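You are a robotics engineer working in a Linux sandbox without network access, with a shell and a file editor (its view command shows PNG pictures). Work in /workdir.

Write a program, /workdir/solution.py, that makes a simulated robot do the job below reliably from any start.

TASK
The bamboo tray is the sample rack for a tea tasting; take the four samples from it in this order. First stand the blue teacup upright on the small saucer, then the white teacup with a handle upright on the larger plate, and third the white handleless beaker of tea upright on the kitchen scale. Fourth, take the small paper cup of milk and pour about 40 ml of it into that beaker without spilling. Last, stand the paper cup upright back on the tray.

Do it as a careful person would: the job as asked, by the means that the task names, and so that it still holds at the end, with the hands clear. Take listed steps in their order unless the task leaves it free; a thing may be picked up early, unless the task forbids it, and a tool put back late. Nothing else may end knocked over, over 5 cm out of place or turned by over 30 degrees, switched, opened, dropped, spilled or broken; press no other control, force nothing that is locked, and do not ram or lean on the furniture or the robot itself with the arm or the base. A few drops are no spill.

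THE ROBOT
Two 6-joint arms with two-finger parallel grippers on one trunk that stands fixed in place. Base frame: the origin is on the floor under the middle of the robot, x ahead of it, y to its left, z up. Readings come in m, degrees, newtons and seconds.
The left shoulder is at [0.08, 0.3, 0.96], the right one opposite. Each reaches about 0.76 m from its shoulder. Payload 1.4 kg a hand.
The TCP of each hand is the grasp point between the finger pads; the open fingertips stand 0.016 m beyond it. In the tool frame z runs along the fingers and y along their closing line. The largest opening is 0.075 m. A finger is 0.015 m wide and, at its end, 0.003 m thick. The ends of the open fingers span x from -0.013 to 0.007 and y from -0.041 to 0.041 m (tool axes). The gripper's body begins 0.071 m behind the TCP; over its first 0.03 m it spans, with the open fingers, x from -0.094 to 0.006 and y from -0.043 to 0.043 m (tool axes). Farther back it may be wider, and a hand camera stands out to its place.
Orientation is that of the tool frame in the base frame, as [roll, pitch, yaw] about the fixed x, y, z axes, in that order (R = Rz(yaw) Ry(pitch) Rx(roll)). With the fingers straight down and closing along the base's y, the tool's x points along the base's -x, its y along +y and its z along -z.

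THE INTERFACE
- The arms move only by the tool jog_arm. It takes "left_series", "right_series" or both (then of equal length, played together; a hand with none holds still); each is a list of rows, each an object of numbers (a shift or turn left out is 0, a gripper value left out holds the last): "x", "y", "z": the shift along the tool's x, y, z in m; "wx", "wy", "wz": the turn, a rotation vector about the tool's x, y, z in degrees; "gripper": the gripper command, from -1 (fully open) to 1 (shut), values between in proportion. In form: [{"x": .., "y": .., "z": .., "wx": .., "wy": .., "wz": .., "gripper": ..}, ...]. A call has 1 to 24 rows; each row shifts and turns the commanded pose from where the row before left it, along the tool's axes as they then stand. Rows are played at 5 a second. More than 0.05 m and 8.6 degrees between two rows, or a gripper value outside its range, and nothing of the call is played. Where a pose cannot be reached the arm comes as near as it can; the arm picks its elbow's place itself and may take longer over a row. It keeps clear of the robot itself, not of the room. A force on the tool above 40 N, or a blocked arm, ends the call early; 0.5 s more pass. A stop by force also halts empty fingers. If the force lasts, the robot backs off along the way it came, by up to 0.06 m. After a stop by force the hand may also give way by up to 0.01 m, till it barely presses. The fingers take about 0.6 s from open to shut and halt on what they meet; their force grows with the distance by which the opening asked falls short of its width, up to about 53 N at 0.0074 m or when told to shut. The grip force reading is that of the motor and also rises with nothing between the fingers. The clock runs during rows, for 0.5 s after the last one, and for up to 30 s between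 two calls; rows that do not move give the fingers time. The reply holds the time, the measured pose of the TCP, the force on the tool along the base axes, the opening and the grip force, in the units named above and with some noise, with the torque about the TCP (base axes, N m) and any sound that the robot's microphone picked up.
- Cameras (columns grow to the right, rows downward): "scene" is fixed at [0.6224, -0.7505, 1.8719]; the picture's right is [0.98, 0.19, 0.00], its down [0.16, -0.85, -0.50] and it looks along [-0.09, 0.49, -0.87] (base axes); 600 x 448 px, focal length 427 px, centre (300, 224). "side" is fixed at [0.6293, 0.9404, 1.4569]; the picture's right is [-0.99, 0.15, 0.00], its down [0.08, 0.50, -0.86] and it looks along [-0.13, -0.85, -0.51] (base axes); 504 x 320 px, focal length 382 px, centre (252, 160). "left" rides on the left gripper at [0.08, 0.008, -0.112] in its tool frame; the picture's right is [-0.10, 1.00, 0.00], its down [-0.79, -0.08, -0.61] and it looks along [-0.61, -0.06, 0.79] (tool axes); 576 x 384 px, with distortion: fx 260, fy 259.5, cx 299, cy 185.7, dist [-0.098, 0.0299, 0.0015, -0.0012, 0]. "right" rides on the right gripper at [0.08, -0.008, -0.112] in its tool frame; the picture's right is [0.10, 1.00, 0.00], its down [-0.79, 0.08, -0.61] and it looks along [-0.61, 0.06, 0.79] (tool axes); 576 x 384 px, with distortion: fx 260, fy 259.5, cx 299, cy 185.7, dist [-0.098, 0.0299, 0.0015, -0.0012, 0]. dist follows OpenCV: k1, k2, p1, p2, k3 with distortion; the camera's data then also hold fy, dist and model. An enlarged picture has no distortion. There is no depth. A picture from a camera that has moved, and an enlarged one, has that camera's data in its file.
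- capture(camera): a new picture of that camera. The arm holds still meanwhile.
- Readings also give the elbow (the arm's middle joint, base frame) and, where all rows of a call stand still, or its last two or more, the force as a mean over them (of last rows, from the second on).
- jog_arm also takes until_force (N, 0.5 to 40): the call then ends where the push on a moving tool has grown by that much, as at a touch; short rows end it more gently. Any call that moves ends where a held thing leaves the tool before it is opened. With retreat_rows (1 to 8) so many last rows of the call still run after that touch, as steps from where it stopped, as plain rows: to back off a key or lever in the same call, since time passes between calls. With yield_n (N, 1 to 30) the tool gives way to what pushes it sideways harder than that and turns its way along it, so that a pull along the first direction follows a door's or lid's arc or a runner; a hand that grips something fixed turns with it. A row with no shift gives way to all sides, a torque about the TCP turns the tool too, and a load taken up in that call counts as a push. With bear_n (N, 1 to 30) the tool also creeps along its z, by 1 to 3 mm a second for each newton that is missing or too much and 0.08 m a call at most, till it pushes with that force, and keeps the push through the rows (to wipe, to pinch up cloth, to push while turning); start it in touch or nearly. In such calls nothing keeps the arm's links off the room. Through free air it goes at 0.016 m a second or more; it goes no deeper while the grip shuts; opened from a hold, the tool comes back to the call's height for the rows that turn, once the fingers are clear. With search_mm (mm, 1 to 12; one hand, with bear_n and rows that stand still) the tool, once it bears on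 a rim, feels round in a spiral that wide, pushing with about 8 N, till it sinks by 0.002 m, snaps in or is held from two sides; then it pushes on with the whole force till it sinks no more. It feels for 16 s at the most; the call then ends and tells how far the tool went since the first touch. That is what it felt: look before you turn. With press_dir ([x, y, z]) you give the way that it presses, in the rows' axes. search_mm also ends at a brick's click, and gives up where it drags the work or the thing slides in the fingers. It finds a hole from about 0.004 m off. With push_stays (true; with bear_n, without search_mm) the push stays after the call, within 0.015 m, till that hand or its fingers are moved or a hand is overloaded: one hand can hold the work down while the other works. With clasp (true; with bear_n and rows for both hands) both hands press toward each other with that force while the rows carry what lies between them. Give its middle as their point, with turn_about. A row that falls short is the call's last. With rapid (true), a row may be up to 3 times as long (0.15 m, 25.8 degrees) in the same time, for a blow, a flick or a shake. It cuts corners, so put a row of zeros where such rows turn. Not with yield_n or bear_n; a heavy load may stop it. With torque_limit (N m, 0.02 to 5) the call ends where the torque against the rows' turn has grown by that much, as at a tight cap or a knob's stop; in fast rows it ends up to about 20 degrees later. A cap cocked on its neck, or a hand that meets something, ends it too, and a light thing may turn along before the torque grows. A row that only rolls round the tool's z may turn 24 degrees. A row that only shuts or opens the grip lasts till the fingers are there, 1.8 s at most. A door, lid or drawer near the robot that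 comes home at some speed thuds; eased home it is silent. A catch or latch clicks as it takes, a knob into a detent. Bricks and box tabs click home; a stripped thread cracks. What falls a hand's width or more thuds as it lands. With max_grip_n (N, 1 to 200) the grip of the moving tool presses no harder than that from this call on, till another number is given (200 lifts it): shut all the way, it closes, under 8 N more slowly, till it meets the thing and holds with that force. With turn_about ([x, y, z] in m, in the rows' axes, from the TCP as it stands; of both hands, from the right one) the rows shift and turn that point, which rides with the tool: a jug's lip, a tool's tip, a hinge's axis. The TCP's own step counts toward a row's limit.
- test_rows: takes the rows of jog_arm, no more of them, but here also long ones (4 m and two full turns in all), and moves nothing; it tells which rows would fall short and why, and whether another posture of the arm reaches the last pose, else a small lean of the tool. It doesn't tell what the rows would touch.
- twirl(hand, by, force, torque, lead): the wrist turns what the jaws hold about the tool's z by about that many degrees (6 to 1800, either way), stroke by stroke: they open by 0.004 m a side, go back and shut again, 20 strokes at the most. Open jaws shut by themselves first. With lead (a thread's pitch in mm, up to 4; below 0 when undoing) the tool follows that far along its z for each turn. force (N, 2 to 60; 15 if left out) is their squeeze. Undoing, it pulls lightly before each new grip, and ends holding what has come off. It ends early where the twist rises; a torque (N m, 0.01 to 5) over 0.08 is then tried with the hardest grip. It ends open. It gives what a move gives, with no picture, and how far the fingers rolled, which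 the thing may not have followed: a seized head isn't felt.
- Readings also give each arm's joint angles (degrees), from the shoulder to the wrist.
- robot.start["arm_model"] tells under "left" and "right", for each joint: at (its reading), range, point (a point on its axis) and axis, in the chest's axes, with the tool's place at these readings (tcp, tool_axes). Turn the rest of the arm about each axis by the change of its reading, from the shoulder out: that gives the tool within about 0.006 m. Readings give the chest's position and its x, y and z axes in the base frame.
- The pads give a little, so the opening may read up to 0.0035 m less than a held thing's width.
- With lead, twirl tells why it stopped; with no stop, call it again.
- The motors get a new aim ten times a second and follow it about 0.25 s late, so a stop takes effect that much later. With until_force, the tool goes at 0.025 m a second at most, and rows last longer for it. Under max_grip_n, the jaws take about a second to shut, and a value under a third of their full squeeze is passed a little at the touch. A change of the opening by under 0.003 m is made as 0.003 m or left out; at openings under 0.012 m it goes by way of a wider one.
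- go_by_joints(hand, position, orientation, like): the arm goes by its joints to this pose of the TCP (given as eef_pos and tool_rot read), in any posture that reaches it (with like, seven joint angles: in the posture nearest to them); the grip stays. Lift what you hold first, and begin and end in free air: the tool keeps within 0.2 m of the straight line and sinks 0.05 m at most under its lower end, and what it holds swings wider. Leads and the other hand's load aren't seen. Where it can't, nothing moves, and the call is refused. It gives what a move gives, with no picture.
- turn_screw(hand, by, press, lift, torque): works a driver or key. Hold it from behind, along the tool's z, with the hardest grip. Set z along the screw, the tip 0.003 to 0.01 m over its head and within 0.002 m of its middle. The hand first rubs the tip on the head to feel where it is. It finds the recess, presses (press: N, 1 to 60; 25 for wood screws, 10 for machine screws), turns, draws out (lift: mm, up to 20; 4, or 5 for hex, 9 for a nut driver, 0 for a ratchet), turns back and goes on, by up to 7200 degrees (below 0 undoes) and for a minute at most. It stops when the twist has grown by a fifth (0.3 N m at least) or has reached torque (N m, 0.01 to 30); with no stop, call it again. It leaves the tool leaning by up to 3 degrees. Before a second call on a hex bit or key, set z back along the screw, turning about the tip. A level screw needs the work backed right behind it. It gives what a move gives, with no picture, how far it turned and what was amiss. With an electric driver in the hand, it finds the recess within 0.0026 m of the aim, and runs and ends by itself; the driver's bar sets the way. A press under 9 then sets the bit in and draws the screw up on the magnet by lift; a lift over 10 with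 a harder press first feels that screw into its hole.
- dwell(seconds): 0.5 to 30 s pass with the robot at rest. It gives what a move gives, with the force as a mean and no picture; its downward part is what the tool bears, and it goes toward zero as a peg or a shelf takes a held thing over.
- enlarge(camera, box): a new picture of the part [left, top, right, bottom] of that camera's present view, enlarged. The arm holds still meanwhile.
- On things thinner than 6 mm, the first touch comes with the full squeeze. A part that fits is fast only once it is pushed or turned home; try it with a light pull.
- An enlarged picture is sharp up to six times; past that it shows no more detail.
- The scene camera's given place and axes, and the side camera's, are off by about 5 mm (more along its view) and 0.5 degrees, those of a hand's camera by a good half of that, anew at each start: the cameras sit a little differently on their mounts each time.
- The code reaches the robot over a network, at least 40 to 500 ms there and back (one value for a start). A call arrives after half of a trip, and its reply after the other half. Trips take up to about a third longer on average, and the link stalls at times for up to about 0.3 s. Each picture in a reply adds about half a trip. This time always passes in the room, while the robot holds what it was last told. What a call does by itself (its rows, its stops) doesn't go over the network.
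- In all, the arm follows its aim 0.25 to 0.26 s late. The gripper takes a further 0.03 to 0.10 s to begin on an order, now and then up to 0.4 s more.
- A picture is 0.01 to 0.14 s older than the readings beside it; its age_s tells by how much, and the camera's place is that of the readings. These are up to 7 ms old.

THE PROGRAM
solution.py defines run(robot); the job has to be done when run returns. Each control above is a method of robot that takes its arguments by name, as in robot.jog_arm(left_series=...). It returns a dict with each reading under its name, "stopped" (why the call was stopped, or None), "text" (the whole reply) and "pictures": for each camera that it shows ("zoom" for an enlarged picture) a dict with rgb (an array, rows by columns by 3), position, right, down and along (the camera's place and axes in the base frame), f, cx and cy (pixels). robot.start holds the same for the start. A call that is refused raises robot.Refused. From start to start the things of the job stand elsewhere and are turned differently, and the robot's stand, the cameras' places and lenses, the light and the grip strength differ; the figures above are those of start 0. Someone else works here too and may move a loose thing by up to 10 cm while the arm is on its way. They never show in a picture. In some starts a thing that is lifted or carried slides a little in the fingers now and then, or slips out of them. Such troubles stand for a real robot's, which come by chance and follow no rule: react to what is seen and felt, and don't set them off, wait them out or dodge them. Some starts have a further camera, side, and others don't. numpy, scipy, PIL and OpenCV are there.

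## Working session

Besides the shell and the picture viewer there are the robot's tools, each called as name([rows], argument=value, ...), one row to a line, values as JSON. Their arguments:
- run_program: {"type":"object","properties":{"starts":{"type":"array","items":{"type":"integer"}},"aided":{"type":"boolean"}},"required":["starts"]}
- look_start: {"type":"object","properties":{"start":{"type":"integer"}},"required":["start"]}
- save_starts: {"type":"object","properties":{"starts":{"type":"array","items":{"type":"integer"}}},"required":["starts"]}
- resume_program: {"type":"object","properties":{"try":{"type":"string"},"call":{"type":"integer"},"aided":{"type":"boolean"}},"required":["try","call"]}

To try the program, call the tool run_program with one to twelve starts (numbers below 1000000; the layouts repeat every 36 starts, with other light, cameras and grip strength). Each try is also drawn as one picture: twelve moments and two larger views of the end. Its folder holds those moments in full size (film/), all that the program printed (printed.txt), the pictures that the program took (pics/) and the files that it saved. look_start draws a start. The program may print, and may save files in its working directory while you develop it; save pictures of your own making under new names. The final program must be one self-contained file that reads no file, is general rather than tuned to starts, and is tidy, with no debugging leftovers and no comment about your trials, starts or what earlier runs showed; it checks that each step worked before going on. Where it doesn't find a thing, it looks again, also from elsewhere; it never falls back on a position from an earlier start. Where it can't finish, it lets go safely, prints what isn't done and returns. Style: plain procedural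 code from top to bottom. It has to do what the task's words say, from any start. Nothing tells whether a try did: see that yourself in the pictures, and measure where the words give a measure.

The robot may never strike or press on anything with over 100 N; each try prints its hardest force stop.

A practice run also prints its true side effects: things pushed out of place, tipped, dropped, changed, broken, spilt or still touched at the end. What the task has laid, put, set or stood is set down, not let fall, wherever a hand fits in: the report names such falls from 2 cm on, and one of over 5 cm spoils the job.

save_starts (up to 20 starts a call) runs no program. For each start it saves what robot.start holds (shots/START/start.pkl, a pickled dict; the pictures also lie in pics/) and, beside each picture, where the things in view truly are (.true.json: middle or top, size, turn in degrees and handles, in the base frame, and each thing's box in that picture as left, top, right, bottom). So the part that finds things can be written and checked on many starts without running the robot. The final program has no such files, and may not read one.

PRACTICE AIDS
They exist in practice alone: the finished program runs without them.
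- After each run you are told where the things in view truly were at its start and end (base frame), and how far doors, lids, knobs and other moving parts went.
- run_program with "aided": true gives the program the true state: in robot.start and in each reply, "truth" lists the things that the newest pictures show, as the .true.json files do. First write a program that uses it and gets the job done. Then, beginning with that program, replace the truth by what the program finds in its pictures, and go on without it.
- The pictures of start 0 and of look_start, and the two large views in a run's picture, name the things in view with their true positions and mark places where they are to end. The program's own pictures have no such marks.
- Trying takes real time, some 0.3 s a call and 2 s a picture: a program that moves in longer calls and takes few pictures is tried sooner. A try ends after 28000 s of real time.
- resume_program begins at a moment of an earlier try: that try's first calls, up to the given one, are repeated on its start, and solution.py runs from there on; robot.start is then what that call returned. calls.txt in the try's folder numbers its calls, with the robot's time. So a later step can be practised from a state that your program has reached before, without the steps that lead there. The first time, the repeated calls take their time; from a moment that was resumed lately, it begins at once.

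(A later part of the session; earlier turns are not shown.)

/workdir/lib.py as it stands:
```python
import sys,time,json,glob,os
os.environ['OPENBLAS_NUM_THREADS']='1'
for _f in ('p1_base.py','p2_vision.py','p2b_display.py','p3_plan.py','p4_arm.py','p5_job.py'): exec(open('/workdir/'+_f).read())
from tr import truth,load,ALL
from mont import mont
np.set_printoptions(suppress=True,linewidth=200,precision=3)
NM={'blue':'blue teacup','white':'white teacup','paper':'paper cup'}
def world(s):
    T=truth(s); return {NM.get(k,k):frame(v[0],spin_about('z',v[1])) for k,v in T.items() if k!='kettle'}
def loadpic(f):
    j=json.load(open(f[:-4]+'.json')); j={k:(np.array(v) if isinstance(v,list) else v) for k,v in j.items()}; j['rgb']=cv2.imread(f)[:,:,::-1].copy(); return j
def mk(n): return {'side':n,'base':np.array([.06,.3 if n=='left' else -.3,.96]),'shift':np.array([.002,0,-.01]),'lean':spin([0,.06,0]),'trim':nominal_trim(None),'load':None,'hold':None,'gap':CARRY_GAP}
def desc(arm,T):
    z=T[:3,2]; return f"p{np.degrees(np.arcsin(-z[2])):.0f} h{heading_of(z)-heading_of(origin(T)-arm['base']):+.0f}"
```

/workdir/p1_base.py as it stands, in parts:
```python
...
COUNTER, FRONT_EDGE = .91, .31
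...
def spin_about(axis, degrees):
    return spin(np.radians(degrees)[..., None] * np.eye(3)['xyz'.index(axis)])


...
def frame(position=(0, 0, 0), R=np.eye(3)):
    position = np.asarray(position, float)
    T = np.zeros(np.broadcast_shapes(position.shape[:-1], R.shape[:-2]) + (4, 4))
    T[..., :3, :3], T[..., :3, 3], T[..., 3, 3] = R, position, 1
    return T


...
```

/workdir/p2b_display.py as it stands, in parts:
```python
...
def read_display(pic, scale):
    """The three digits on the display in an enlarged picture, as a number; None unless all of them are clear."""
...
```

```bash
cd /workdir && cat > readz.py <<'EOF'
from lib import *
from multiprocessing import Pool
SC={20:(.684,.467,-17),21:(.574,.426,-25),22:(.431,.483,-26),23:(.663,.437,18),24:(.574,.33,-118),25:(.576,.538,-12),26:(.647,.455,171),27:(.703,.452,143),28:(.528,.422,-45),29:(.504,.402,18)}
def one(d):
    s=int(d.split('start')[1]); x,y,a=SC[s%36]; T=frame([x,y,COUNTER],spin_about('z',a))
    fs=sorted(glob.glob(d+'/pics/*zoom.png'),key=lambda f:int(os.path.basename(f).split('_')[0])); o=[]; last=None
    for f in fs:
        n=int(os.path.basename(f).split('_')[0]); p=loadpic(f)
        cam='S' if p['position'][2]>1.6 else 's' if abs(p['position'][1])>.7 else 'h'
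        o.append((f'|{n}: ' if last is None or n-last>2 else '')+f'{cam}{read_display(p,T)}'); last=n
    return d[5:],' '.join(o)
for r in Pool(4).map(one,sorted(sum([glob.glob(f'runs/{a}_*') for a in sys.argv[1:]],[]))): print(*r,'\n')
EOF
time python readz.py 029; nproc
```

```text
029_start20 |294: S300 S300 S300 |411: S300 S300 S300 S300 S300 S300 S300 S300 S300 S300 S300 S300 |436: S301 S307 S310 S310 S310 S318 S332 S334 S334 S334 S336 |462: SNone sNone |514: S343 S343 S343 

029_start21 |285: S300 S300 S300 |357: S300 S300 S300 S300 S300 S300 S300 S300 S300 |376: S300 S300 S300 S304 S312 S314 S315 S315 S315 S324 S337 |402: S339 S339 S339 

029_start22 |283: S300 S300 S300 |361: S300 S300 S300 S300 S300 S300 SNone SNone SNone SNone |380: SNone SNone |387: S323 S323 S323 |404: SNone SNone SNone SNone |414: S334 S334 |419: S334 |428: SNone SNone SNone SNone |438: S337 S337 |443: S337 

029_start23 |273: S300 S300 S300 |349: S300 S300 S300 S300 S300 S300 S300 S300 S300 |368: S300 S300 S300 S302 S309 S311 S313 S314 S315 S316 S318 S319 S320 |395: S320 S323 S324 S323 S324 S324 S324 S323 S328 S329 S329 S333 S333 S333 |424: S331 S333 S334 S336 |435: SNone sNone |490: S340 S340 S340 

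029_start24 |262: S300 S300 S300 |328: S300 S300 S300 S300 S300 S300 S300 S300 |345: S300 S300 S300 S300 S312 S320 S321 S325 S325 S325 S329 |368: S339 |373: S345 S345 S345 

029_start25 |313: S300 S300 S300 |388: SNone sNone SNone sNone SNone sNone SNone sNone SNone sNone |408: SNone sNone |469: S322 S322 S322 |561: SNone sNone SNone sNone |571: SNone sNone |637: S340 S340 S340 

029_start26 |283: SNone s300 s300 s300 |355: s300 s300 s300 s300 s300 s300 s300 s300 s300 |374: s300 s300 s300 s306 s318 s321 s322 s323 s326 s326 s326 s327 |399: s335 s337 |406: s340 s342 s342 s342 

029_start27 |294: SNone s300 s300 s300 |367: s300 s300 s300 s300 s300 s300 s300 s300 s300 s300 s300 |390: s300 s307 s318 s322 s323 s327 s327 s327 s324 s333 s335 s337 |418: s341 s341 s341 

029_start28 |281: S300 S300 S300 |370: S300 S300 S300 S300 S300 S300 S300 S300 |387: S300 S300 S300 S300 S307 S315 S317 S320 S320 S320 S328 S339 |415: S343 S343 S343 

029_start29 |288: S300 S300 S300 |355: SNone SNone SNone SNone SNone SNone SNone SNone SNone SNone |375: SNone SNone |435: S316 S316 S316 |508: SNone SNone SNone SNone |518: SNone SNone |577: S347 S347 S347 

2
real	0m41.925s
user	1m14.236s
sys	0m5.953s
```

run_program(starts=[30,31,32,33,34,35,1001,2345,7777,31415,54321,98765], aided=false)

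```text
start 30: the program ran to its end; ended at 655 s after 473 calls; force stops 0; side effects: none; picture: runs/030_start30/film.png
truly, at the start (base frame, m): teacup middle [0.45, -0.072, 0.947], turned -90.0 degrees; saucer middle [0.436, -0.245, 0.918], turned -4.0 degrees; teacup middle [0.6, -0.072, 0.947], turned -90.0 degrees; side plate middle [0.734, -0.326, 0.92], turned -71.0 degrees; china beaker middle [0.6, 0.11, 0.955], turned 90.0 degrees; kitchen scale middle [0.54, 0.357, 0.919], turned 1.0 degrees; small paper cup middle [0.45, 0.11, 0.965], turned 90.0 degrees; bamboo tray middle [0.53, 0.02, 0.918], turned 90.0 degrees; kitchen scale tare button middle [0.597, 0.272, 0.929], slid to -0.0 (shut 0.0, open 0.002); kettle switch middle [0.551, -0.767, 0.948], turned to 0.0 degrees (shut 0.0, open 14.0)
truly, at the end (base frame, m): teacup middle [0.435, -0.258, 0.945], turned -97.0 degrees; saucer middle [0.436, -0.245, 0.918], turned -4.0 degrees; teacup middle [0.724, -0.335, 0.947], turned -93.0 degrees; side plate middle [0.734, -0.326, 0.92], turned -71.0 degrees; china beaker middle [0.541, 0.375, 0.967], turned 129.0 degrees; kitchen scale middle [0.54, 0.357, 0.919], turned 1.0 degrees; small paper cup middle [0.532, 0.012, 0.965], turned 67.0 degrees; bamboo tray middle [0.53, 0.02, 0.918], turned 90.0 degrees; kitchen scale tare button middle [0.597, 0.272, 0.929], slid to -0.0 (shut 0.0, open 0.002); kettle switch middle [0.551, -0.767, 0.948], turned to 0.0 degrees (shut 0.0, open 14.0); kettle lid middle [0.649, -0.715, 1.125], turned to -0.0 degrees (shut 0.0, open 82.0)
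truly, parts that move: kitchen scale tare button slides from 0 (shut) to 2 (open) mm: -0 at the start, -0 to -0 on the way, -0 at the end; kettle switch turns from 0 (shut) to 14 (open) degrees: 0 at the start, 0 to 0 on the way, 0 at the end; kettle lid turns from 0 (shut) to 82 (open) degrees: -0 at the start, -0 to -0 on the way, -0 at the end
Interrupted: the beaker has slid in the fingers.
The scale gained 45 g of milk.

start 31: the program ran to its end; ended at 508 s after 453 calls; force stops 0; side effects: none; picture: runs/030_start31/film.png
truly, at the start (base frame, m): teacup middle [0.5, -0.122, 0.947], turned -90.0 degrees; saucer middle [0.452, -0.424, 0.918], turned -39.0 degrees; teacup middle [0.65, -0.122, 0.947], turned -90.0 degrees; side plate middle [0.694, -0.424, 0.92], turned 124.0 degrees; china beaker middle [0.65, 0.06, 0.955], turned 90.0 degrees; kitchen scale middle [0.694, 0.357, 0.919], turned 124.0 degrees; small paper cup middle [0.5, 0.06, 0.965], turned 90.0 degrees; bamboo tray middle [0.58, -0.03, 0.918], turned 90.0 degrees; left crockery cupboard door middle [0.427, 0.254, 0.51], turned to 0.0 degrees (shut 0.0, open 108.0); right crockery cupboard door middle [0.427, -0.194, 0.51], turned to 0.0 degrees (shut 0.0, open 108.0)
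truly, at the end (base frame, m): teacup middle [0.447, -0.436, 0.945], turned -121.0 degrees; saucer middle [0.452, -0.424, 0.918], turned -39.0 degrees; teacup middle [0.696, -0.438, 0.947], turned -104.0 degrees; side plate middle [0.694, -0.424, 0.92], turned 124.0 degrees; china beaker middle [0.671, 0.343, 0.967], turned 117.0 degrees; kitchen scale middle [0.694, 0.357, 0.919], turned 124.0 degrees; small paper cup middle [0.559, -0.011, 0.965], turned 86.0 degrees; bamboo tray middle [0.58, -0.03, 0.918], turned 90.0 degrees
truly, parts that move: left crockery cupboard door turns from 0 (shut) to 108 (open) degrees: 0 at the start, 0 to 0 on the way, 0 at the end; right crockery cupboard door turns from 0 (shut) to 108 (open) degrees: 0 at the start, 0 to 0 on the way, 0 at the end; kettle lid turns from 0 (shut) to 82 (open) degrees: -0 at the start, -0 to -0 on the way, -0 at the end; kitchen scale tare button slides from 0 (shut) to 2 (open) mm: -0 at the start, -0 to -0 on the way, -0 at the end
The scale gained 40 g of milk.

start 32: the program ran to its end; ended at 688 s after 455 calls; force stops 0; side effects: none; picture: runs/030_start32/film.png
truly, at the start (base frame, m): teacup middle [0.45, 0.128, 0.947], turned -90.0 degrees; saucer middle [0.39, -0.125, 0.918], turned -158.0 degrees; teacup middle [0.6, 0.128, 0.947], turned -90.0 degrees; side plate middle [0.714, -0.174, 0.92], turned -129.0 degrees; china beaker middle [0.6, 0.31, 0.955], turned 90.0 degrees; kitchen scale middle [0.59, 0.605, 0.919], turned 29.0 degrees; small paper cup middle [0.45, 0.31, 0.965], turned 90.0 degrees; bamboo tray middle [0.53, 0.22, 0.918], turned 90.0 degrees; kettle middle [0.648, -0.543, 1.024], turned -90.0 degrees; top supply unit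 drawer middle [0.575, -0.48, 0.779], slid to 0.0 (shut 0.0, open 0.475); kettle lid middle [0.649, -0.515, 1.125], turned to -0.0 degrees (shut 0.0, open 82.0); kettle base middle [0.648, -0.512, 0.921], turned -90.0 degrees
truly, at the end (base frame, m): teacup middle [0.386, -0.137, 0.945], turned -105.0 degrees; saucer middle [0.39, -0.125, 0.918], turned -158.0 degrees; teacup middle [0.712, -0.176, 0.947], turned -137.0 degrees; side plate middle [0.714, -0.174, 0.92], turned -129.0 degrees; china beaker middle [0.573, 0.603, 0.967], turned 136.0 degrees; kitchen scale middle [0.59, 0.605, 0.919], turned 28.0 degrees; small paper cup middle [0.529, 0.216, 0.965], turned 78.0 degrees; bamboo tray middle [0.53, 0.22, 0.918], turned 90.0 degrees; kettle switch middle [0.551, -0.567, 0.948], turned to 0.0 degrees (shut 0.0, open 14.0); kettle lid middle [0.649, -0.515, 1.125], turned to -0.0 degrees (shut 0.0, open 82.0); kettle middle [0.648, -0.543, 1.024], turned -90.0 degrees; kettle base middle [0.648, -0.512, 0.921], turned -90.0 degrees
truly, parts that move: top supply unit drawer slides from 0 (shut) to 475 (open) mm: 0 at the start, 0 to 0 on the way, 0 at the end; kettle lid turns from 0 (shut) to 82 (open) degrees: -0 at the start, -0 to -0 on the way, -0 at the end; kitchen scale tare button slides from 0 (shut) to 2 (open) mm: -0 at the start, -0 to -0 on the way, -0 at the end; kettle switch turns from 0 (shut) to 14 (open) degrees: 0 at the start, 0 to 0 on the way, 0 at the end
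The scale gained 40 g of milk.

start 33: the program ran to its end; ended at 480 s after 443 calls; force stops 0; side effects: none; picture: runs/030_start33/film.png
truly, at the start (base frame, m): teacup middle [0.5, -0.122, 0.947], turned -90.0 degrees; saucer middle [0.504, -0.313, 0.918], turned -156.0 degrees; teacup middle [0.65, -0.122, 0.947], turned -90.0 degrees; side plate middle [0.718, -0.46, 0.92], turned 13.0 degrees; china beaker middle [0.65, 0.06, 0.955], turned 90.0 degrees; kitchen scale middle [0.673, 0.347, 0.919], turned 2.0 degrees; small paper cup middle [0.5, 0.06, 0.965], turned 90.0 degrees; bamboo tray middle [0.58, -0.03, 0.918], turned 90.0 degrees; left crockery cupboard door middle [0.427, 0.254, 0.51], turned to 0.0 degrees (shut 0.0, open 108.0); right crockery cupboard door middle [0.427, -0.194, 0.51], turned to 0.0 degrees (shut 0.0, open 108.0)
truly, at the end (base frame, m): teacup middle [0.502, -0.326, 0.945], turned -106.0 degrees; saucer middle [0.504, -0.313, 0.918], turned -156.0 degrees; teacup middle [0.707, -0.479, 0.947], turned -103.0 degrees; side plate middle [0.718, -0.46, 0.92], turned 13.0 degrees; china beaker middle [0.659, 0.356, 0.967], turned 114.0 degrees; kitchen scale middle [0.673, 0.347, 0.919], turned 2.0 degrees; small paper cup middle [0.555, -0.006, 0.965], turned 92.0 degrees; bamboo tray middle [0.58, -0.03, 0.918], turned 90.0 degrees
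truly, parts that move: left crockery cupboard door turns from 0 (shut) to 108 (open) degrees: 0 at the start, 0 to 0 on the way, 0 at the end; right crockery cupboard door turns from 0 (shut) to 108 (open) degrees: 0 at the start, 0 to 0 on the way, 0 at the end; kitchen scale tare button slides from 0 (shut) to 2 (open) mm: -0 at the start, -0 to -0 on the way, -0 at the end; kettle lid turns from 0 (shut) to 82 (open) degrees: -0 at the start, -0 to -0 on the way, -0 at the end
The scale gained 44 g of milk.

start 34: the program ran to its end; ended at 543 s after 469 calls; force stops 0; side effects: none; picture: runs/030_start34/film.png
truly, at the start (base frame, m): teacup middle [0.45, -0.072, 0.947], turned -90.0 degrees; saucer middle [0.443, -0.239, 0.918], turned 177.0 degrees; teacup middle [0.6, -0.072, 0.947], turned -90.0 degrees; side plate middle [0.748, -0.335, 0.92], turned 170.0 degrees; china beaker middle [0.6, 0.11, 0.955], turned 90.0 degrees; kitchen scale middle [0.565, 0.425, 0.919], turned 14.0 degrees; small paper cup middle [0.45, 0.11, 0.965], turned 90.0 degrees; bamboo tray middle [0.53, 0.02, 0.918], turned 90.0 degrees; kettle switch middle [0.551, -0.767, 0.948], turned to 0.0 degrees (shut 0.0, open 14.0)
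truly, at the end (base frame, m): teacup middle [0.447, -0.251, 0.945], turned -69.0 degrees; saucer middle [0.442, -0.239, 0.918], turned 177.0 degrees; teacup middle [0.732, -0.348, 0.947], turned -97.0 degrees; side plate middle [0.748, -0.335, 0.92], turned 170.0 degrees; china beaker middle [0.56, 0.443, 0.967], turned 128.0 degrees; kitchen scale middle [0.565, 0.425, 0.919], turned 14.0 degrees; small paper cup middle [0.539, 0.014, 0.965], turned 84.0 degrees; bamboo tray middle [0.53, 0.02, 0.918], turned 90.0 degrees; kitchen scale tare button middle [0.639, 0.354, 0.929], slid to -0.0 (shut 0.0, open 0.002); kettle switch middle [0.551, -0.767, 0.948], turned to 0.0 degrees (shut 0.0, open 14.0); kettle lid middle [0.649, -0.715, 1.125], turned to -0.0 degrees (shut 0.0, open 82.0)
truly, parts that move: kettle switch turns from 0 (shut) to 14 (open) degrees: 0 at the start, 0 to 0 on the way, 0 at the end; kitchen scale tare button slides from 0 (shut) to 2 (open) mm: -0 at the start, -0 to -0 on the way, -0 at the end; kettle lid turns from 0 (shut) to 82 (open) degrees: -0 at the start, -0 to -0 on the way, -0 at the end
The scale gained 41 g of milk.

start 35: the program ran to its end; ended at 529 s after 450 calls; force stops 0; side effects: none; picture: runs/030_start35/film.png
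truly, at the start (base frame, m): teacup middle [0.45, -0.072, 0.947], turned -90.0 degrees; saucer middle [0.399, -0.353, 0.918], turned -149.0 degrees; teacup middle [0.6, -0.072, 0.947], turned -90.0 degrees; side plate middle [0.755, -0.337, 0.92], turned 122.0 degrees; china beaker middle [0.6, 0.11, 0.955], turned 90.0 degrees; kitchen scale middle [0.654, 0.399, 0.919], turned -139.0 degrees; small paper cup middle [0.45, 0.11, 0.965], turned 90.0 degrees; bamboo tray middle [0.53, 0.02, 0.918], turned 90.0 degrees; kitchen scale tare button middle [0.556, 0.427, 0.929], slid to -0.0 (shut 0.0, open 0.002); kettle switch middle [0.551, -0.767, 0.948], turned to 0.0 degrees (shut 0.0, open 14.0)
truly, at the end (base frame, m): teacup middle [0.396, -0.365, 0.945], turned -115.0 degrees; saucer middle [0.399, -0.353, 0.918], turned -149.0 degrees; teacup middle [0.734, -0.353, 0.947], turned -81.0 degrees; side plate middle [0.755, -0.337, 0.92], turned 122.0 degrees; china beaker middle [0.655, 0.387, 0.967], turned 108.0 degrees; kitchen scale middle [0.654, 0.399, 0.919], turned -139.0 degrees; small paper cup middle [0.532, 0.016, 0.965], turned 114.0 degrees; bamboo tray middle [0.53, 0.02, 0.918], turned 90.0 degrees; kitchen scale tare button middle [0.556, 0.427, 0.929], slid to -0.0 (shut 0.0, open 0.002); kettle switch middle [0.551, -0.767, 0.948], turned to 0.0 degrees (shut 0.0, open 14.0)
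truly, parts that move: kitchen scale tare button slides from 0 (shut) to 2 (open) mm: -0 at the start, -0 to -0 on the way, -0 at the end; kettle switch turns from 0 (shut) to 14 (open) degrees: 0 at the start, 0 to 0 on the way, 0 at the end; kettle lid turns from 0 (shut) to 82 (open) degrees: -0 at the start, -0 to -0 on the way, -0 at the end
The scale gained 43 g of milk.

start 1001: the program ran to its end; ended at 789 s after 529 calls; force stops 0; side effects: none; picture: runs/030_start1001/film.png
truly, at the start (base frame, m): teacup middle [0.5, -0.022, 0.947], turned -90.0 degrees; saucer middle [0.512, -0.341, 0.918], turned -19.0 degrees; teacup middle [0.65, -0.022, 0.947], turned -90.0 degrees; side plate middle [0.755, -0.282, 0.92], turned -79.0 degrees; china beaker middle [0.65, 0.16, 0.955], turned 90.0 degrees; kitchen scale middle [0.504, 0.402, 0.919], turned 18.0 degrees; small paper cup middle [0.5, 0.16, 0.965], turned 90.0 degrees; bamboo tray middle [0.58, 0.07, 0.918], turned 90.0 degrees; kitchen scale tare button middle [0.582, 0.337, 0.929], slid to -0.0 (shut 0.0, open 0.002); left crockery cupboard door middle [0.427, 0.354, 0.51], turned to 0.0 degrees (shut 0.0, open 108.0); right crockery cupboard door middle [0.427, -0.094, 0.51], turned to 0.0 degrees (shut 0.0, open 108.0)
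truly, at the end (base frame, m): teacup middle [0.504, -0.353, 0.945], turned -118.0 degrees; saucer middle [0.512, -0.341, 0.918], turned -19.0 degrees; teacup middle [0.741, -0.286, 0.947], turned -106.0 degrees; side plate middle [0.755, -0.282, 0.92], turned -79.0 degrees; china beaker middle [0.498, 0.414, 0.967], turned 125.0 degrees; kitchen scale middle [0.504, 0.402, 0.919], turned 18.0 degrees; small paper cup middle [0.586, 0.067, 0.965], turned 73.0 degrees; bamboo tray middle [0.58, 0.07, 0.918], turned 90.0 degrees; kitchen scale tare button middle [0.582, 0.337, 0.929], slid to -0.0 (shut 0.0, open 0.002); kettle switch middle [0.601, -0.717, 0.948], turned to 0.0 degrees (shut 0.0, open 14.0)
truly, parts that move: kitchen scale tare button slides from 0 (shut) to 2 (open) mm: -0 at the start, -0 to -0 on the way, -0 at the end; left crockery cupboard door turns from 0 (shut) to 108 (open) degrees: 0 at the start, 0 to 0 on the way, 0 at the end; right crockery cupboard door turns from 0 (shut) to 108 (open) degrees: 0 at the start, 0 to 0 on the way, 0 at the end; kettle lid turns from 0 (shut) to 82 (open) degrees: -0 at the start, -0 to -0 on the way, -0 at the end; kettle switch turns from 0 (shut) to 14 (open) degrees: 0 at the start, 0 to 0 on the way, 0 at the end
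Interrupted: the paper cup has slid in the fingers.
The scale gained 44 g of milk.

start 2345: the program ran to its end; ended at 552 s after 442 calls; force stops 0; side effects: none; picture: runs/030_start2345/film.png
truly, at the start (base frame, m): teacup middle [0.45, -0.072, 0.947], turned -90.0 degrees; saucer middle [0.428, -0.324, 0.918], turned -115.0 degrees; teacup middle [0.6, -0.072, 0.947], turned -90.0 degrees; side plate middle [0.747, -0.352, 0.92], turned -130.0 degrees; china beaker middle [0.6, 0.11, 0.955], turned 90.0 degrees; kitchen scale middle [0.617, 0.43, 0.919], turned 126.0 degrees; small paper cup middle [0.45, 0.11, 0.965], turned 90.0 degrees; bamboo tray middle [0.53, 0.02, 0.918], turned 90.0 degrees; kitchen scale tare button middle [0.654, 0.525, 0.929], slid to -0.0 (shut 0.0, open 0.002); kettle switch middle [0.551, -0.767, 0.948], turned to 0.0 degrees (shut 0.0, open 14.0)
truly, at the end (base frame, m): teacup middle [0.427, -0.337, 0.945], turned -105.0 degrees; saucer middle [0.428, -0.324, 0.918], turned -115.0 degrees; teacup middle [0.735, -0.364, 0.947], turned -100.0 degrees; side plate middle [0.747, -0.352, 0.92], turned -130.0 degrees; china beaker middle [0.589, 0.415, 0.967], turned 125.0 degrees; kitchen scale middle [0.617, 0.43, 0.919], turned 126.0 degrees; small paper cup middle [0.539, 0.015, 0.965], turned 85.0 degrees; bamboo tray middle [0.53, 0.02, 0.918], turned 90.0 degrees; kitchen scale tare button middle [0.654, 0.525, 0.929], slid to -0.0 (shut 0.0, open 0.002)
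truly, parts that move: kitchen scale tare button slides from 0 (shut) to 2 (open) mm: -0 at the start, -0 to -0 on the way, -0 at the end; kettle switch turns from 0 (shut) to 14 (open) degrees: 0 at the start, 0 to 0 on the way, 0 at the end; kettle lid turns from 0 (shut) to 82 (open) degrees: -0 at the start, -0 to -0 on the way, -0 at the end
The scale gained 37 g of milk.

start 7777: the program ran to its end; ended at 445 s after 422 calls; force stops 0; side effects: none; picture: runs/030_start7777/film.png
truly, at the start (base frame, m): teacup middle [0.5, -0.022, 0.947], turned -90.0 degrees; saucer middle [0.431, -0.273, 0.918], turned 178.0 degrees; teacup middle [0.65, -0.022, 0.947], turned -90.0 degrees; side plate middle [0.725, -0.29, 0.92], turned -145.0 degrees; china beaker middle [0.65, 0.16, 0.955], turned 90.0 degrees; kitchen scale middle [0.731, 0.434, 0.919], turned 124.0 degrees; small paper cup middle [0.5, 0.16, 0.965], turned 90.0 degrees; bamboo tray middle [0.58, 0.07, 0.918], turned 90.0 degrees; left crockery cupboard door middle [0.427, 0.354, 0.51], turned to 0.0 degrees (shut 0.0, open 108.0); right crockery cupboard door middle [0.427, -0.094, 0.51], turned to 0.0 degrees (shut 0.0, open 108.0)
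truly, at the end (base frame, m): teacup middle [0.427, -0.282, 0.945], turned -97.0 degrees; saucer middle [0.431, -0.273, 0.918], turned 178.0 degrees; teacup middle [0.709, -0.302, 0.947], turned -111.0 degrees; side plate middle [0.725, -0.29, 0.92], turned -145.0 degrees; china beaker middle [0.682, 0.416, 0.967], turned 129.0 degrees; kitchen scale middle [0.731, 0.434, 0.919], turned 124.0 degrees; small paper cup middle [0.594, 0.073, 0.965], turned 85.0 degrees; bamboo tray middle [0.58, 0.07, 0.918], turned 90.0 degrees; kettle switch middle [0.601, -0.717, 0.948], turned to 0.0 degrees (shut 0.0, open 14.0)
truly, parts that move: left crockery cupboard door turns from 0 (shut) to 108 (open) degrees: 0 at the start, 0 to 0 on the way, 0 at the end; right crockery cupboard door turns from 0 (shut) to 108 (open) degrees: 0 at the start, 0 to 0 on the way, 0 at the end; kettle lid turns from 0 (shut) to 82 (open) degrees: -0 at the start, -0 to -0 on the way, -0 at the end; kitchen scale tare button slides from 0 (shut) to 2 (open) mm: -0 at the start, -0 to -0 on the way, -0 at the end; kettle switch turns from 0 (shut) to 14 (open) degrees: 0 at the start, 0 to 0 on the way, 0 at the end
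The scale gained 38 g of milk.

start 31415: the program ran to its end; ended at 1032 s after 686 calls; force stops 0; side effects: none; picture: runs/030_start31415/film.png
truly, at the start (base frame, m): teacup middle [0.5, -0.022, 0.947], turned -90.0 degrees; saucer middle [0.444, -0.286, 0.918], turned -69.0 degrees; teacup middle [0.65, -0.022, 0.947], turned -90.0 degrees; side plate middle [0.699, -0.292, 0.92], turned -111.0 degrees; china beaker middle [0.65, 0.16, 0.955], turned 90.0 degrees; kitchen scale middle [0.663, 0.437, 0.919], turned 18.0 degrees; small paper cup middle [0.5, 0.16, 0.965], turned 90.0 degrees; bamboo tray middle [0.58, 0.07, 0.918], turned 90.0 degrees; left crockery cupboard door middle [0.427, 0.354, 0.51], turned to 0.0 degrees (shut 0.0, open 108.0); right crockery cupboard door middle [0.427, -0.094, 0.51], turned to 0.0 degrees (shut 0.0, open 108.0); kitchen scale tare button middle [0.742, 0.372, 0.929], slid to -0.0 (shut 0.0, open 0.002)
truly, at the end (base frame, m): teacup middle [0.441, -0.298, 0.945], turned -108.0 degrees; saucer middle [0.444, -0.286, 0.918], turned -69.0 degrees; teacup middle [0.696, -0.303, 0.947], turned -119.0 degrees; side plate middle [0.699, -0.292, 0.92], turned -111.0 degrees; china beaker middle [0.63, 0.48, 0.967], turned 121.0 degrees; kitchen scale middle [0.663, 0.437, 0.919], turned 18.0 degrees; small paper cup middle [0.589, 0.065, 0.965], turned 88.0 degrees; bamboo tray middle [0.58, 0.07, 0.918], turned 90.0 degrees
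truly, parts that move: left crockery cupboard door turns from 0 (shut) to 108 (open) degrees: 0 at the start, 0 to 0 on the way, 0 at the end; right crockery cupboard door turns from 0 (shut) to 108 (open) degrees: 0 at the start, 0 to 0 on the way, 0 at the end; kitchen scale tare button slides from 0 (shut) to 2 (open) mm: -0 at the start, -0 to -0 on the way, -0 at the end; kettle switch turns from 0 (shut) to 14 (open) degrees: 0 at the start, 0 to 0 on the way, 0 at the end; kettle lid turns from 0 (shut) to 82 (open) degrees: -0 at the start, -0 to -0 on the way, -0 at the end
Interrupted: the left arm can't reach so far.
The scale gained 44 g of milk.

start 54321: the program ran to its end; ended at 918 s after 740 calls; force stops 0; side effects: none; picture: runs/030_start54321/film.png
truly, at the start (base frame, m): teacup middle [0.5, -0.122, 0.947], turned -90.0 degrees; saucer middle [0.504, -0.313, 0.918], turned -156.0 degrees; teacup middle [0.65, -0.122, 0.947], turned -90.0 degrees; side plate middle [0.718, -0.46, 0.92], turned 13.0 degrees; china beaker middle [0.65, 0.06, 0.955], turned 90.0 degrees; kitchen scale middle [0.673, 0.347, 0.919], turned 2.0 degrees; small paper cup middle [0.5, 0.06, 0.965], turned 90.0 degrees; bamboo tray middle [0.58, -0.03, 0.918], turned 90.0 degrees; left crockery cupboard door middle [0.427, 0.254, 0.51], turned to 0.0 degrees (shut 0.0, open 108.0); right crockery cupboard door middle [0.427, -0.194, 0.51], turned to 0.0 degrees (shut 0.0, open 108.0); kitchen scale tare button middle [0.731, 0.263, 0.929], slid to -0.0 (shut 0.0, open 0.002)
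truly, at the end (base frame, m): teacup middle [0.502, -0.324, 0.945], turned -104.0 degrees; saucer middle [0.504, -0.313, 0.918], turned -156.0 degrees; teacup middle [0.705, -0.472, 0.947], turned -113.0 degrees; side plate middle [0.718, -0.46, 0.92], turned 13.0 degrees; china beaker middle [0.661, 0.395, 0.967], turned 117.0 degrees; kitchen scale middle [0.673, 0.347, 0.919], turned 2.0 degrees; small paper cup middle [0.559, -0.002, 0.965], turned 96.0 degrees; bamboo tray middle [0.58, -0.03, 0.918], turned 90.0 degrees
truly, parts that move: left crockery cupboard door turns from 0 (shut) to 108 (open) degrees: 0 at the start, 0 to 0 on the way, 0 at the end; right crockery cupboard door turns from 0 (shut) to 108 (open) degrees: 0 at the start, 0 to 0 on the way, 0 at the end; kitchen scale tare button slides from 0 (shut) to 2 (open) mm: -0 at the start, -0 to -0 on the way, -0 at the end; kettle lid turns from 0 (shut) to 82 (open) degrees: -0 at the start, -0 to -0 on the way, -0 at the end
The scale gained 42 g of milk.

start 98765: the program ran to its end; ended at 555 s after 443 calls; force stops 0; side effects: none; picture: runs/030_start98765/film.png
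truly, at the start (base frame, m): teacup middle [0.45, -0.072, 0.947], turned -90.0 degrees; saucer middle [0.443, -0.308, 0.918], turned 83.0 degrees; teacup middle [0.6, -0.072, 0.947], turned -90.0 degrees; side plate middle [0.718, -0.378, 0.92], turned 99.0 degrees; china beaker middle [0.6, 0.11, 0.955], turned 90.0 degrees; kitchen scale middle [0.465, 0.43, 0.919], turned 72.0 degrees; small paper cup middle [0.45, 0.11, 0.965], turned 90.0 degrees; bamboo tray middle [0.53, 0.02, 0.918], turned 90.0 degrees; kitchen scale tare button middle [0.564, 0.455, 0.929], slid to -0.0 (shut 0.0, open 0.002); kettle switch middle [0.551, -0.767, 0.948], turned to 0.0 degrees (shut 0.0, open 14.0)
truly, at the end (base frame, m): teacup middle [0.436, -0.316, 0.945], turned -90.0 degrees; saucer middle [0.443, -0.308, 0.918], turned 83.0 degrees; teacup middle [0.705, -0.39, 0.947], turned -103.0 degrees; side plate middle [0.718, -0.378, 0.92], turned 99.0 degrees; china beaker middle [0.45, 0.434, 0.967], turned 130.0 degrees; kitchen scale middle [0.465, 0.43, 0.919], turned 72.0 degrees; small paper cup middle [0.543, 0.025, 0.965], turned 83.0 degrees; bamboo tray middle [0.53, 0.02, 0.918], turned 90.0 degrees; kitchen scale tare button middle [0.564, 0.455, 0.929], slid to -0.0 (shut 0.0, open 0.002)
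truly, parts that move: kitchen scale tare button slides from 0 (shut) to 2 (open) mm: -0 at the start, -0 to -0 on the way, -0 at the end; kettle switch turns from 0 (shut) to 14 (open) degrees: 0 at the start, 0 to 0 on the way, 0 at the end; kettle lid turns from 0 (shut) to 82 (open) degrees: -0 at the start, -0 to -0 on the way, -0 at the end
The scale gained 36 g of milk.
```

```bash
cd /workdir; sed -i 's/29:(.504,.402,18)}/29:(.504,.402,18),30:(.54,.357,1),31:(.694,.357,124),32:(.59,.605,29),33:(.673,.347,2),34:(.565,.425,14),35:(.654,.399,-139)}/; s/x,y,a=SC\[s%36\]; T=frame(\[x,y,COUNTER\],spin_about(.z.,a))/T=world(s%36)["scale"] if s%36<20 else frame([*SC[s%36][:2],COUNTER],spin_about("z",SC[s%36][2]))/' readz.py && python readz.py 030
```

```text
030_start1001 |274: SNone sNone |280: h300 |283: h300 |286: h300 |451: S300 S300 S300 S300 S300 S300 S300 S300 S300 S300 S300 S300 |476: S302 S308 S313 S313 S314 S314 S314 S326 S338 |497: S344 S344 |502: S344 

030_start2345 |279: S300 S300 S300 |350: S300 S300 S300 S300 S300 S300 S300 S300 |367: S300 S300 S300 S300 S305 S317 S319 S320 S322 S324 S324 S324 |392: S324 S332 S336 |401: S335 S337 S337 S337 

030_start30 |320: S300 S300 S300 |384: S300 S300 S300 S300 S300 S300 S300 S300 S300 S300 |405: S300 S300 S304 S314 S316 S319 S319 S319 S324 S331 S335 S335 S335 |432: S333 S340 |439: S343 S345 S345 S345 

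030_start31 |284: S300 S300 S300 |361: S300 S300 S300 S300 S300 S300 S300 S300 S300 |380: S300 S300 S300 S306 S318 S322 S324 S327 S327 S327 S325 S329 S330 |407: S331 S334 S336 |416: S337 S340 S340 S340 

030_start31415 |288: S300 S300 S300 |475: SNone sNone SNone sNone SNone sNone SNone sNone |488: SNone sNone |496: SNone sNone |553: S324 S324 S324 |636: SNone sNone SNone sNone |646: SNone sNone |710: S344 S344 S344 

030_start32 |299: S300 S300 S300 |382: S300 S300 S300 S300 S300 S300 S300 |397: S300 S300 S300 S300 S300 S306 S315 S319 S319 S319 S324 S334 |422: S339 |427: S340 S340 S340 

030_start33 |286: S300 S300 S300 |367: S300 S300 S300 S300 S300 S300 S300 |382: S300 S300 S300 S300 S300 S302 S312 S315 S319 S319 S319 S324 S334 |409: S338 |414: S341 S344 S344 S344 

030_start34 |304: S300 S300 S300 |374: S300 S300 S300 S300 S300 S300 S300 S300 S300 S300 |395: S300 S300 S302 S312 S316 S318 S319 S320 S320 S320 S323 S332 S334 S335 |424: S335 S336 |431: SNone SNone |493: S341 S341 S341 

030_start35 |291: S300 S300 S300 |366: S300 S300 S300 S300 S300 S300 SNone s300 s300 s300 |386: s300 s300 s300 s306 s318 s321 s325 s325 s325 s326 s333 s338 |414: s340 s343 s343 s343 

030_start54321 |275: S300 S300 S300 |359: SNone sNone SNone sNone SNone sNone SNone sNone SNone sNone |379: SNone sNone |440: S326 S326 S326 |528: SNone sNone SNone sNone |538: SNone sNone |604: S334 S334 S334 |688: SNone sNone SNone sNone |698: SNone sNone |761: S342 S342 S342 

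030_start7777 |269: S300 S300 S300 |337: SNone s300 s300 s300 s300 s300 s300 s300 s300 |355: s300 s300 s300 s300 s300 s311 s315 s318 s319 s319 s319 s320 s331 |382: s333 s334 s338 |391: s336 s338 s338 s338 

030_start98765 |274: S300 S300 S300 |348: S300 S300 S300 S300 S300 S300 S300 S300 S300 |367: S300 S300 S300 S307 S318 S320 S322 S324 S325 S326 S327 S327 |392: S327 S328 S335 S336 |403: S336 S336 S336 
```

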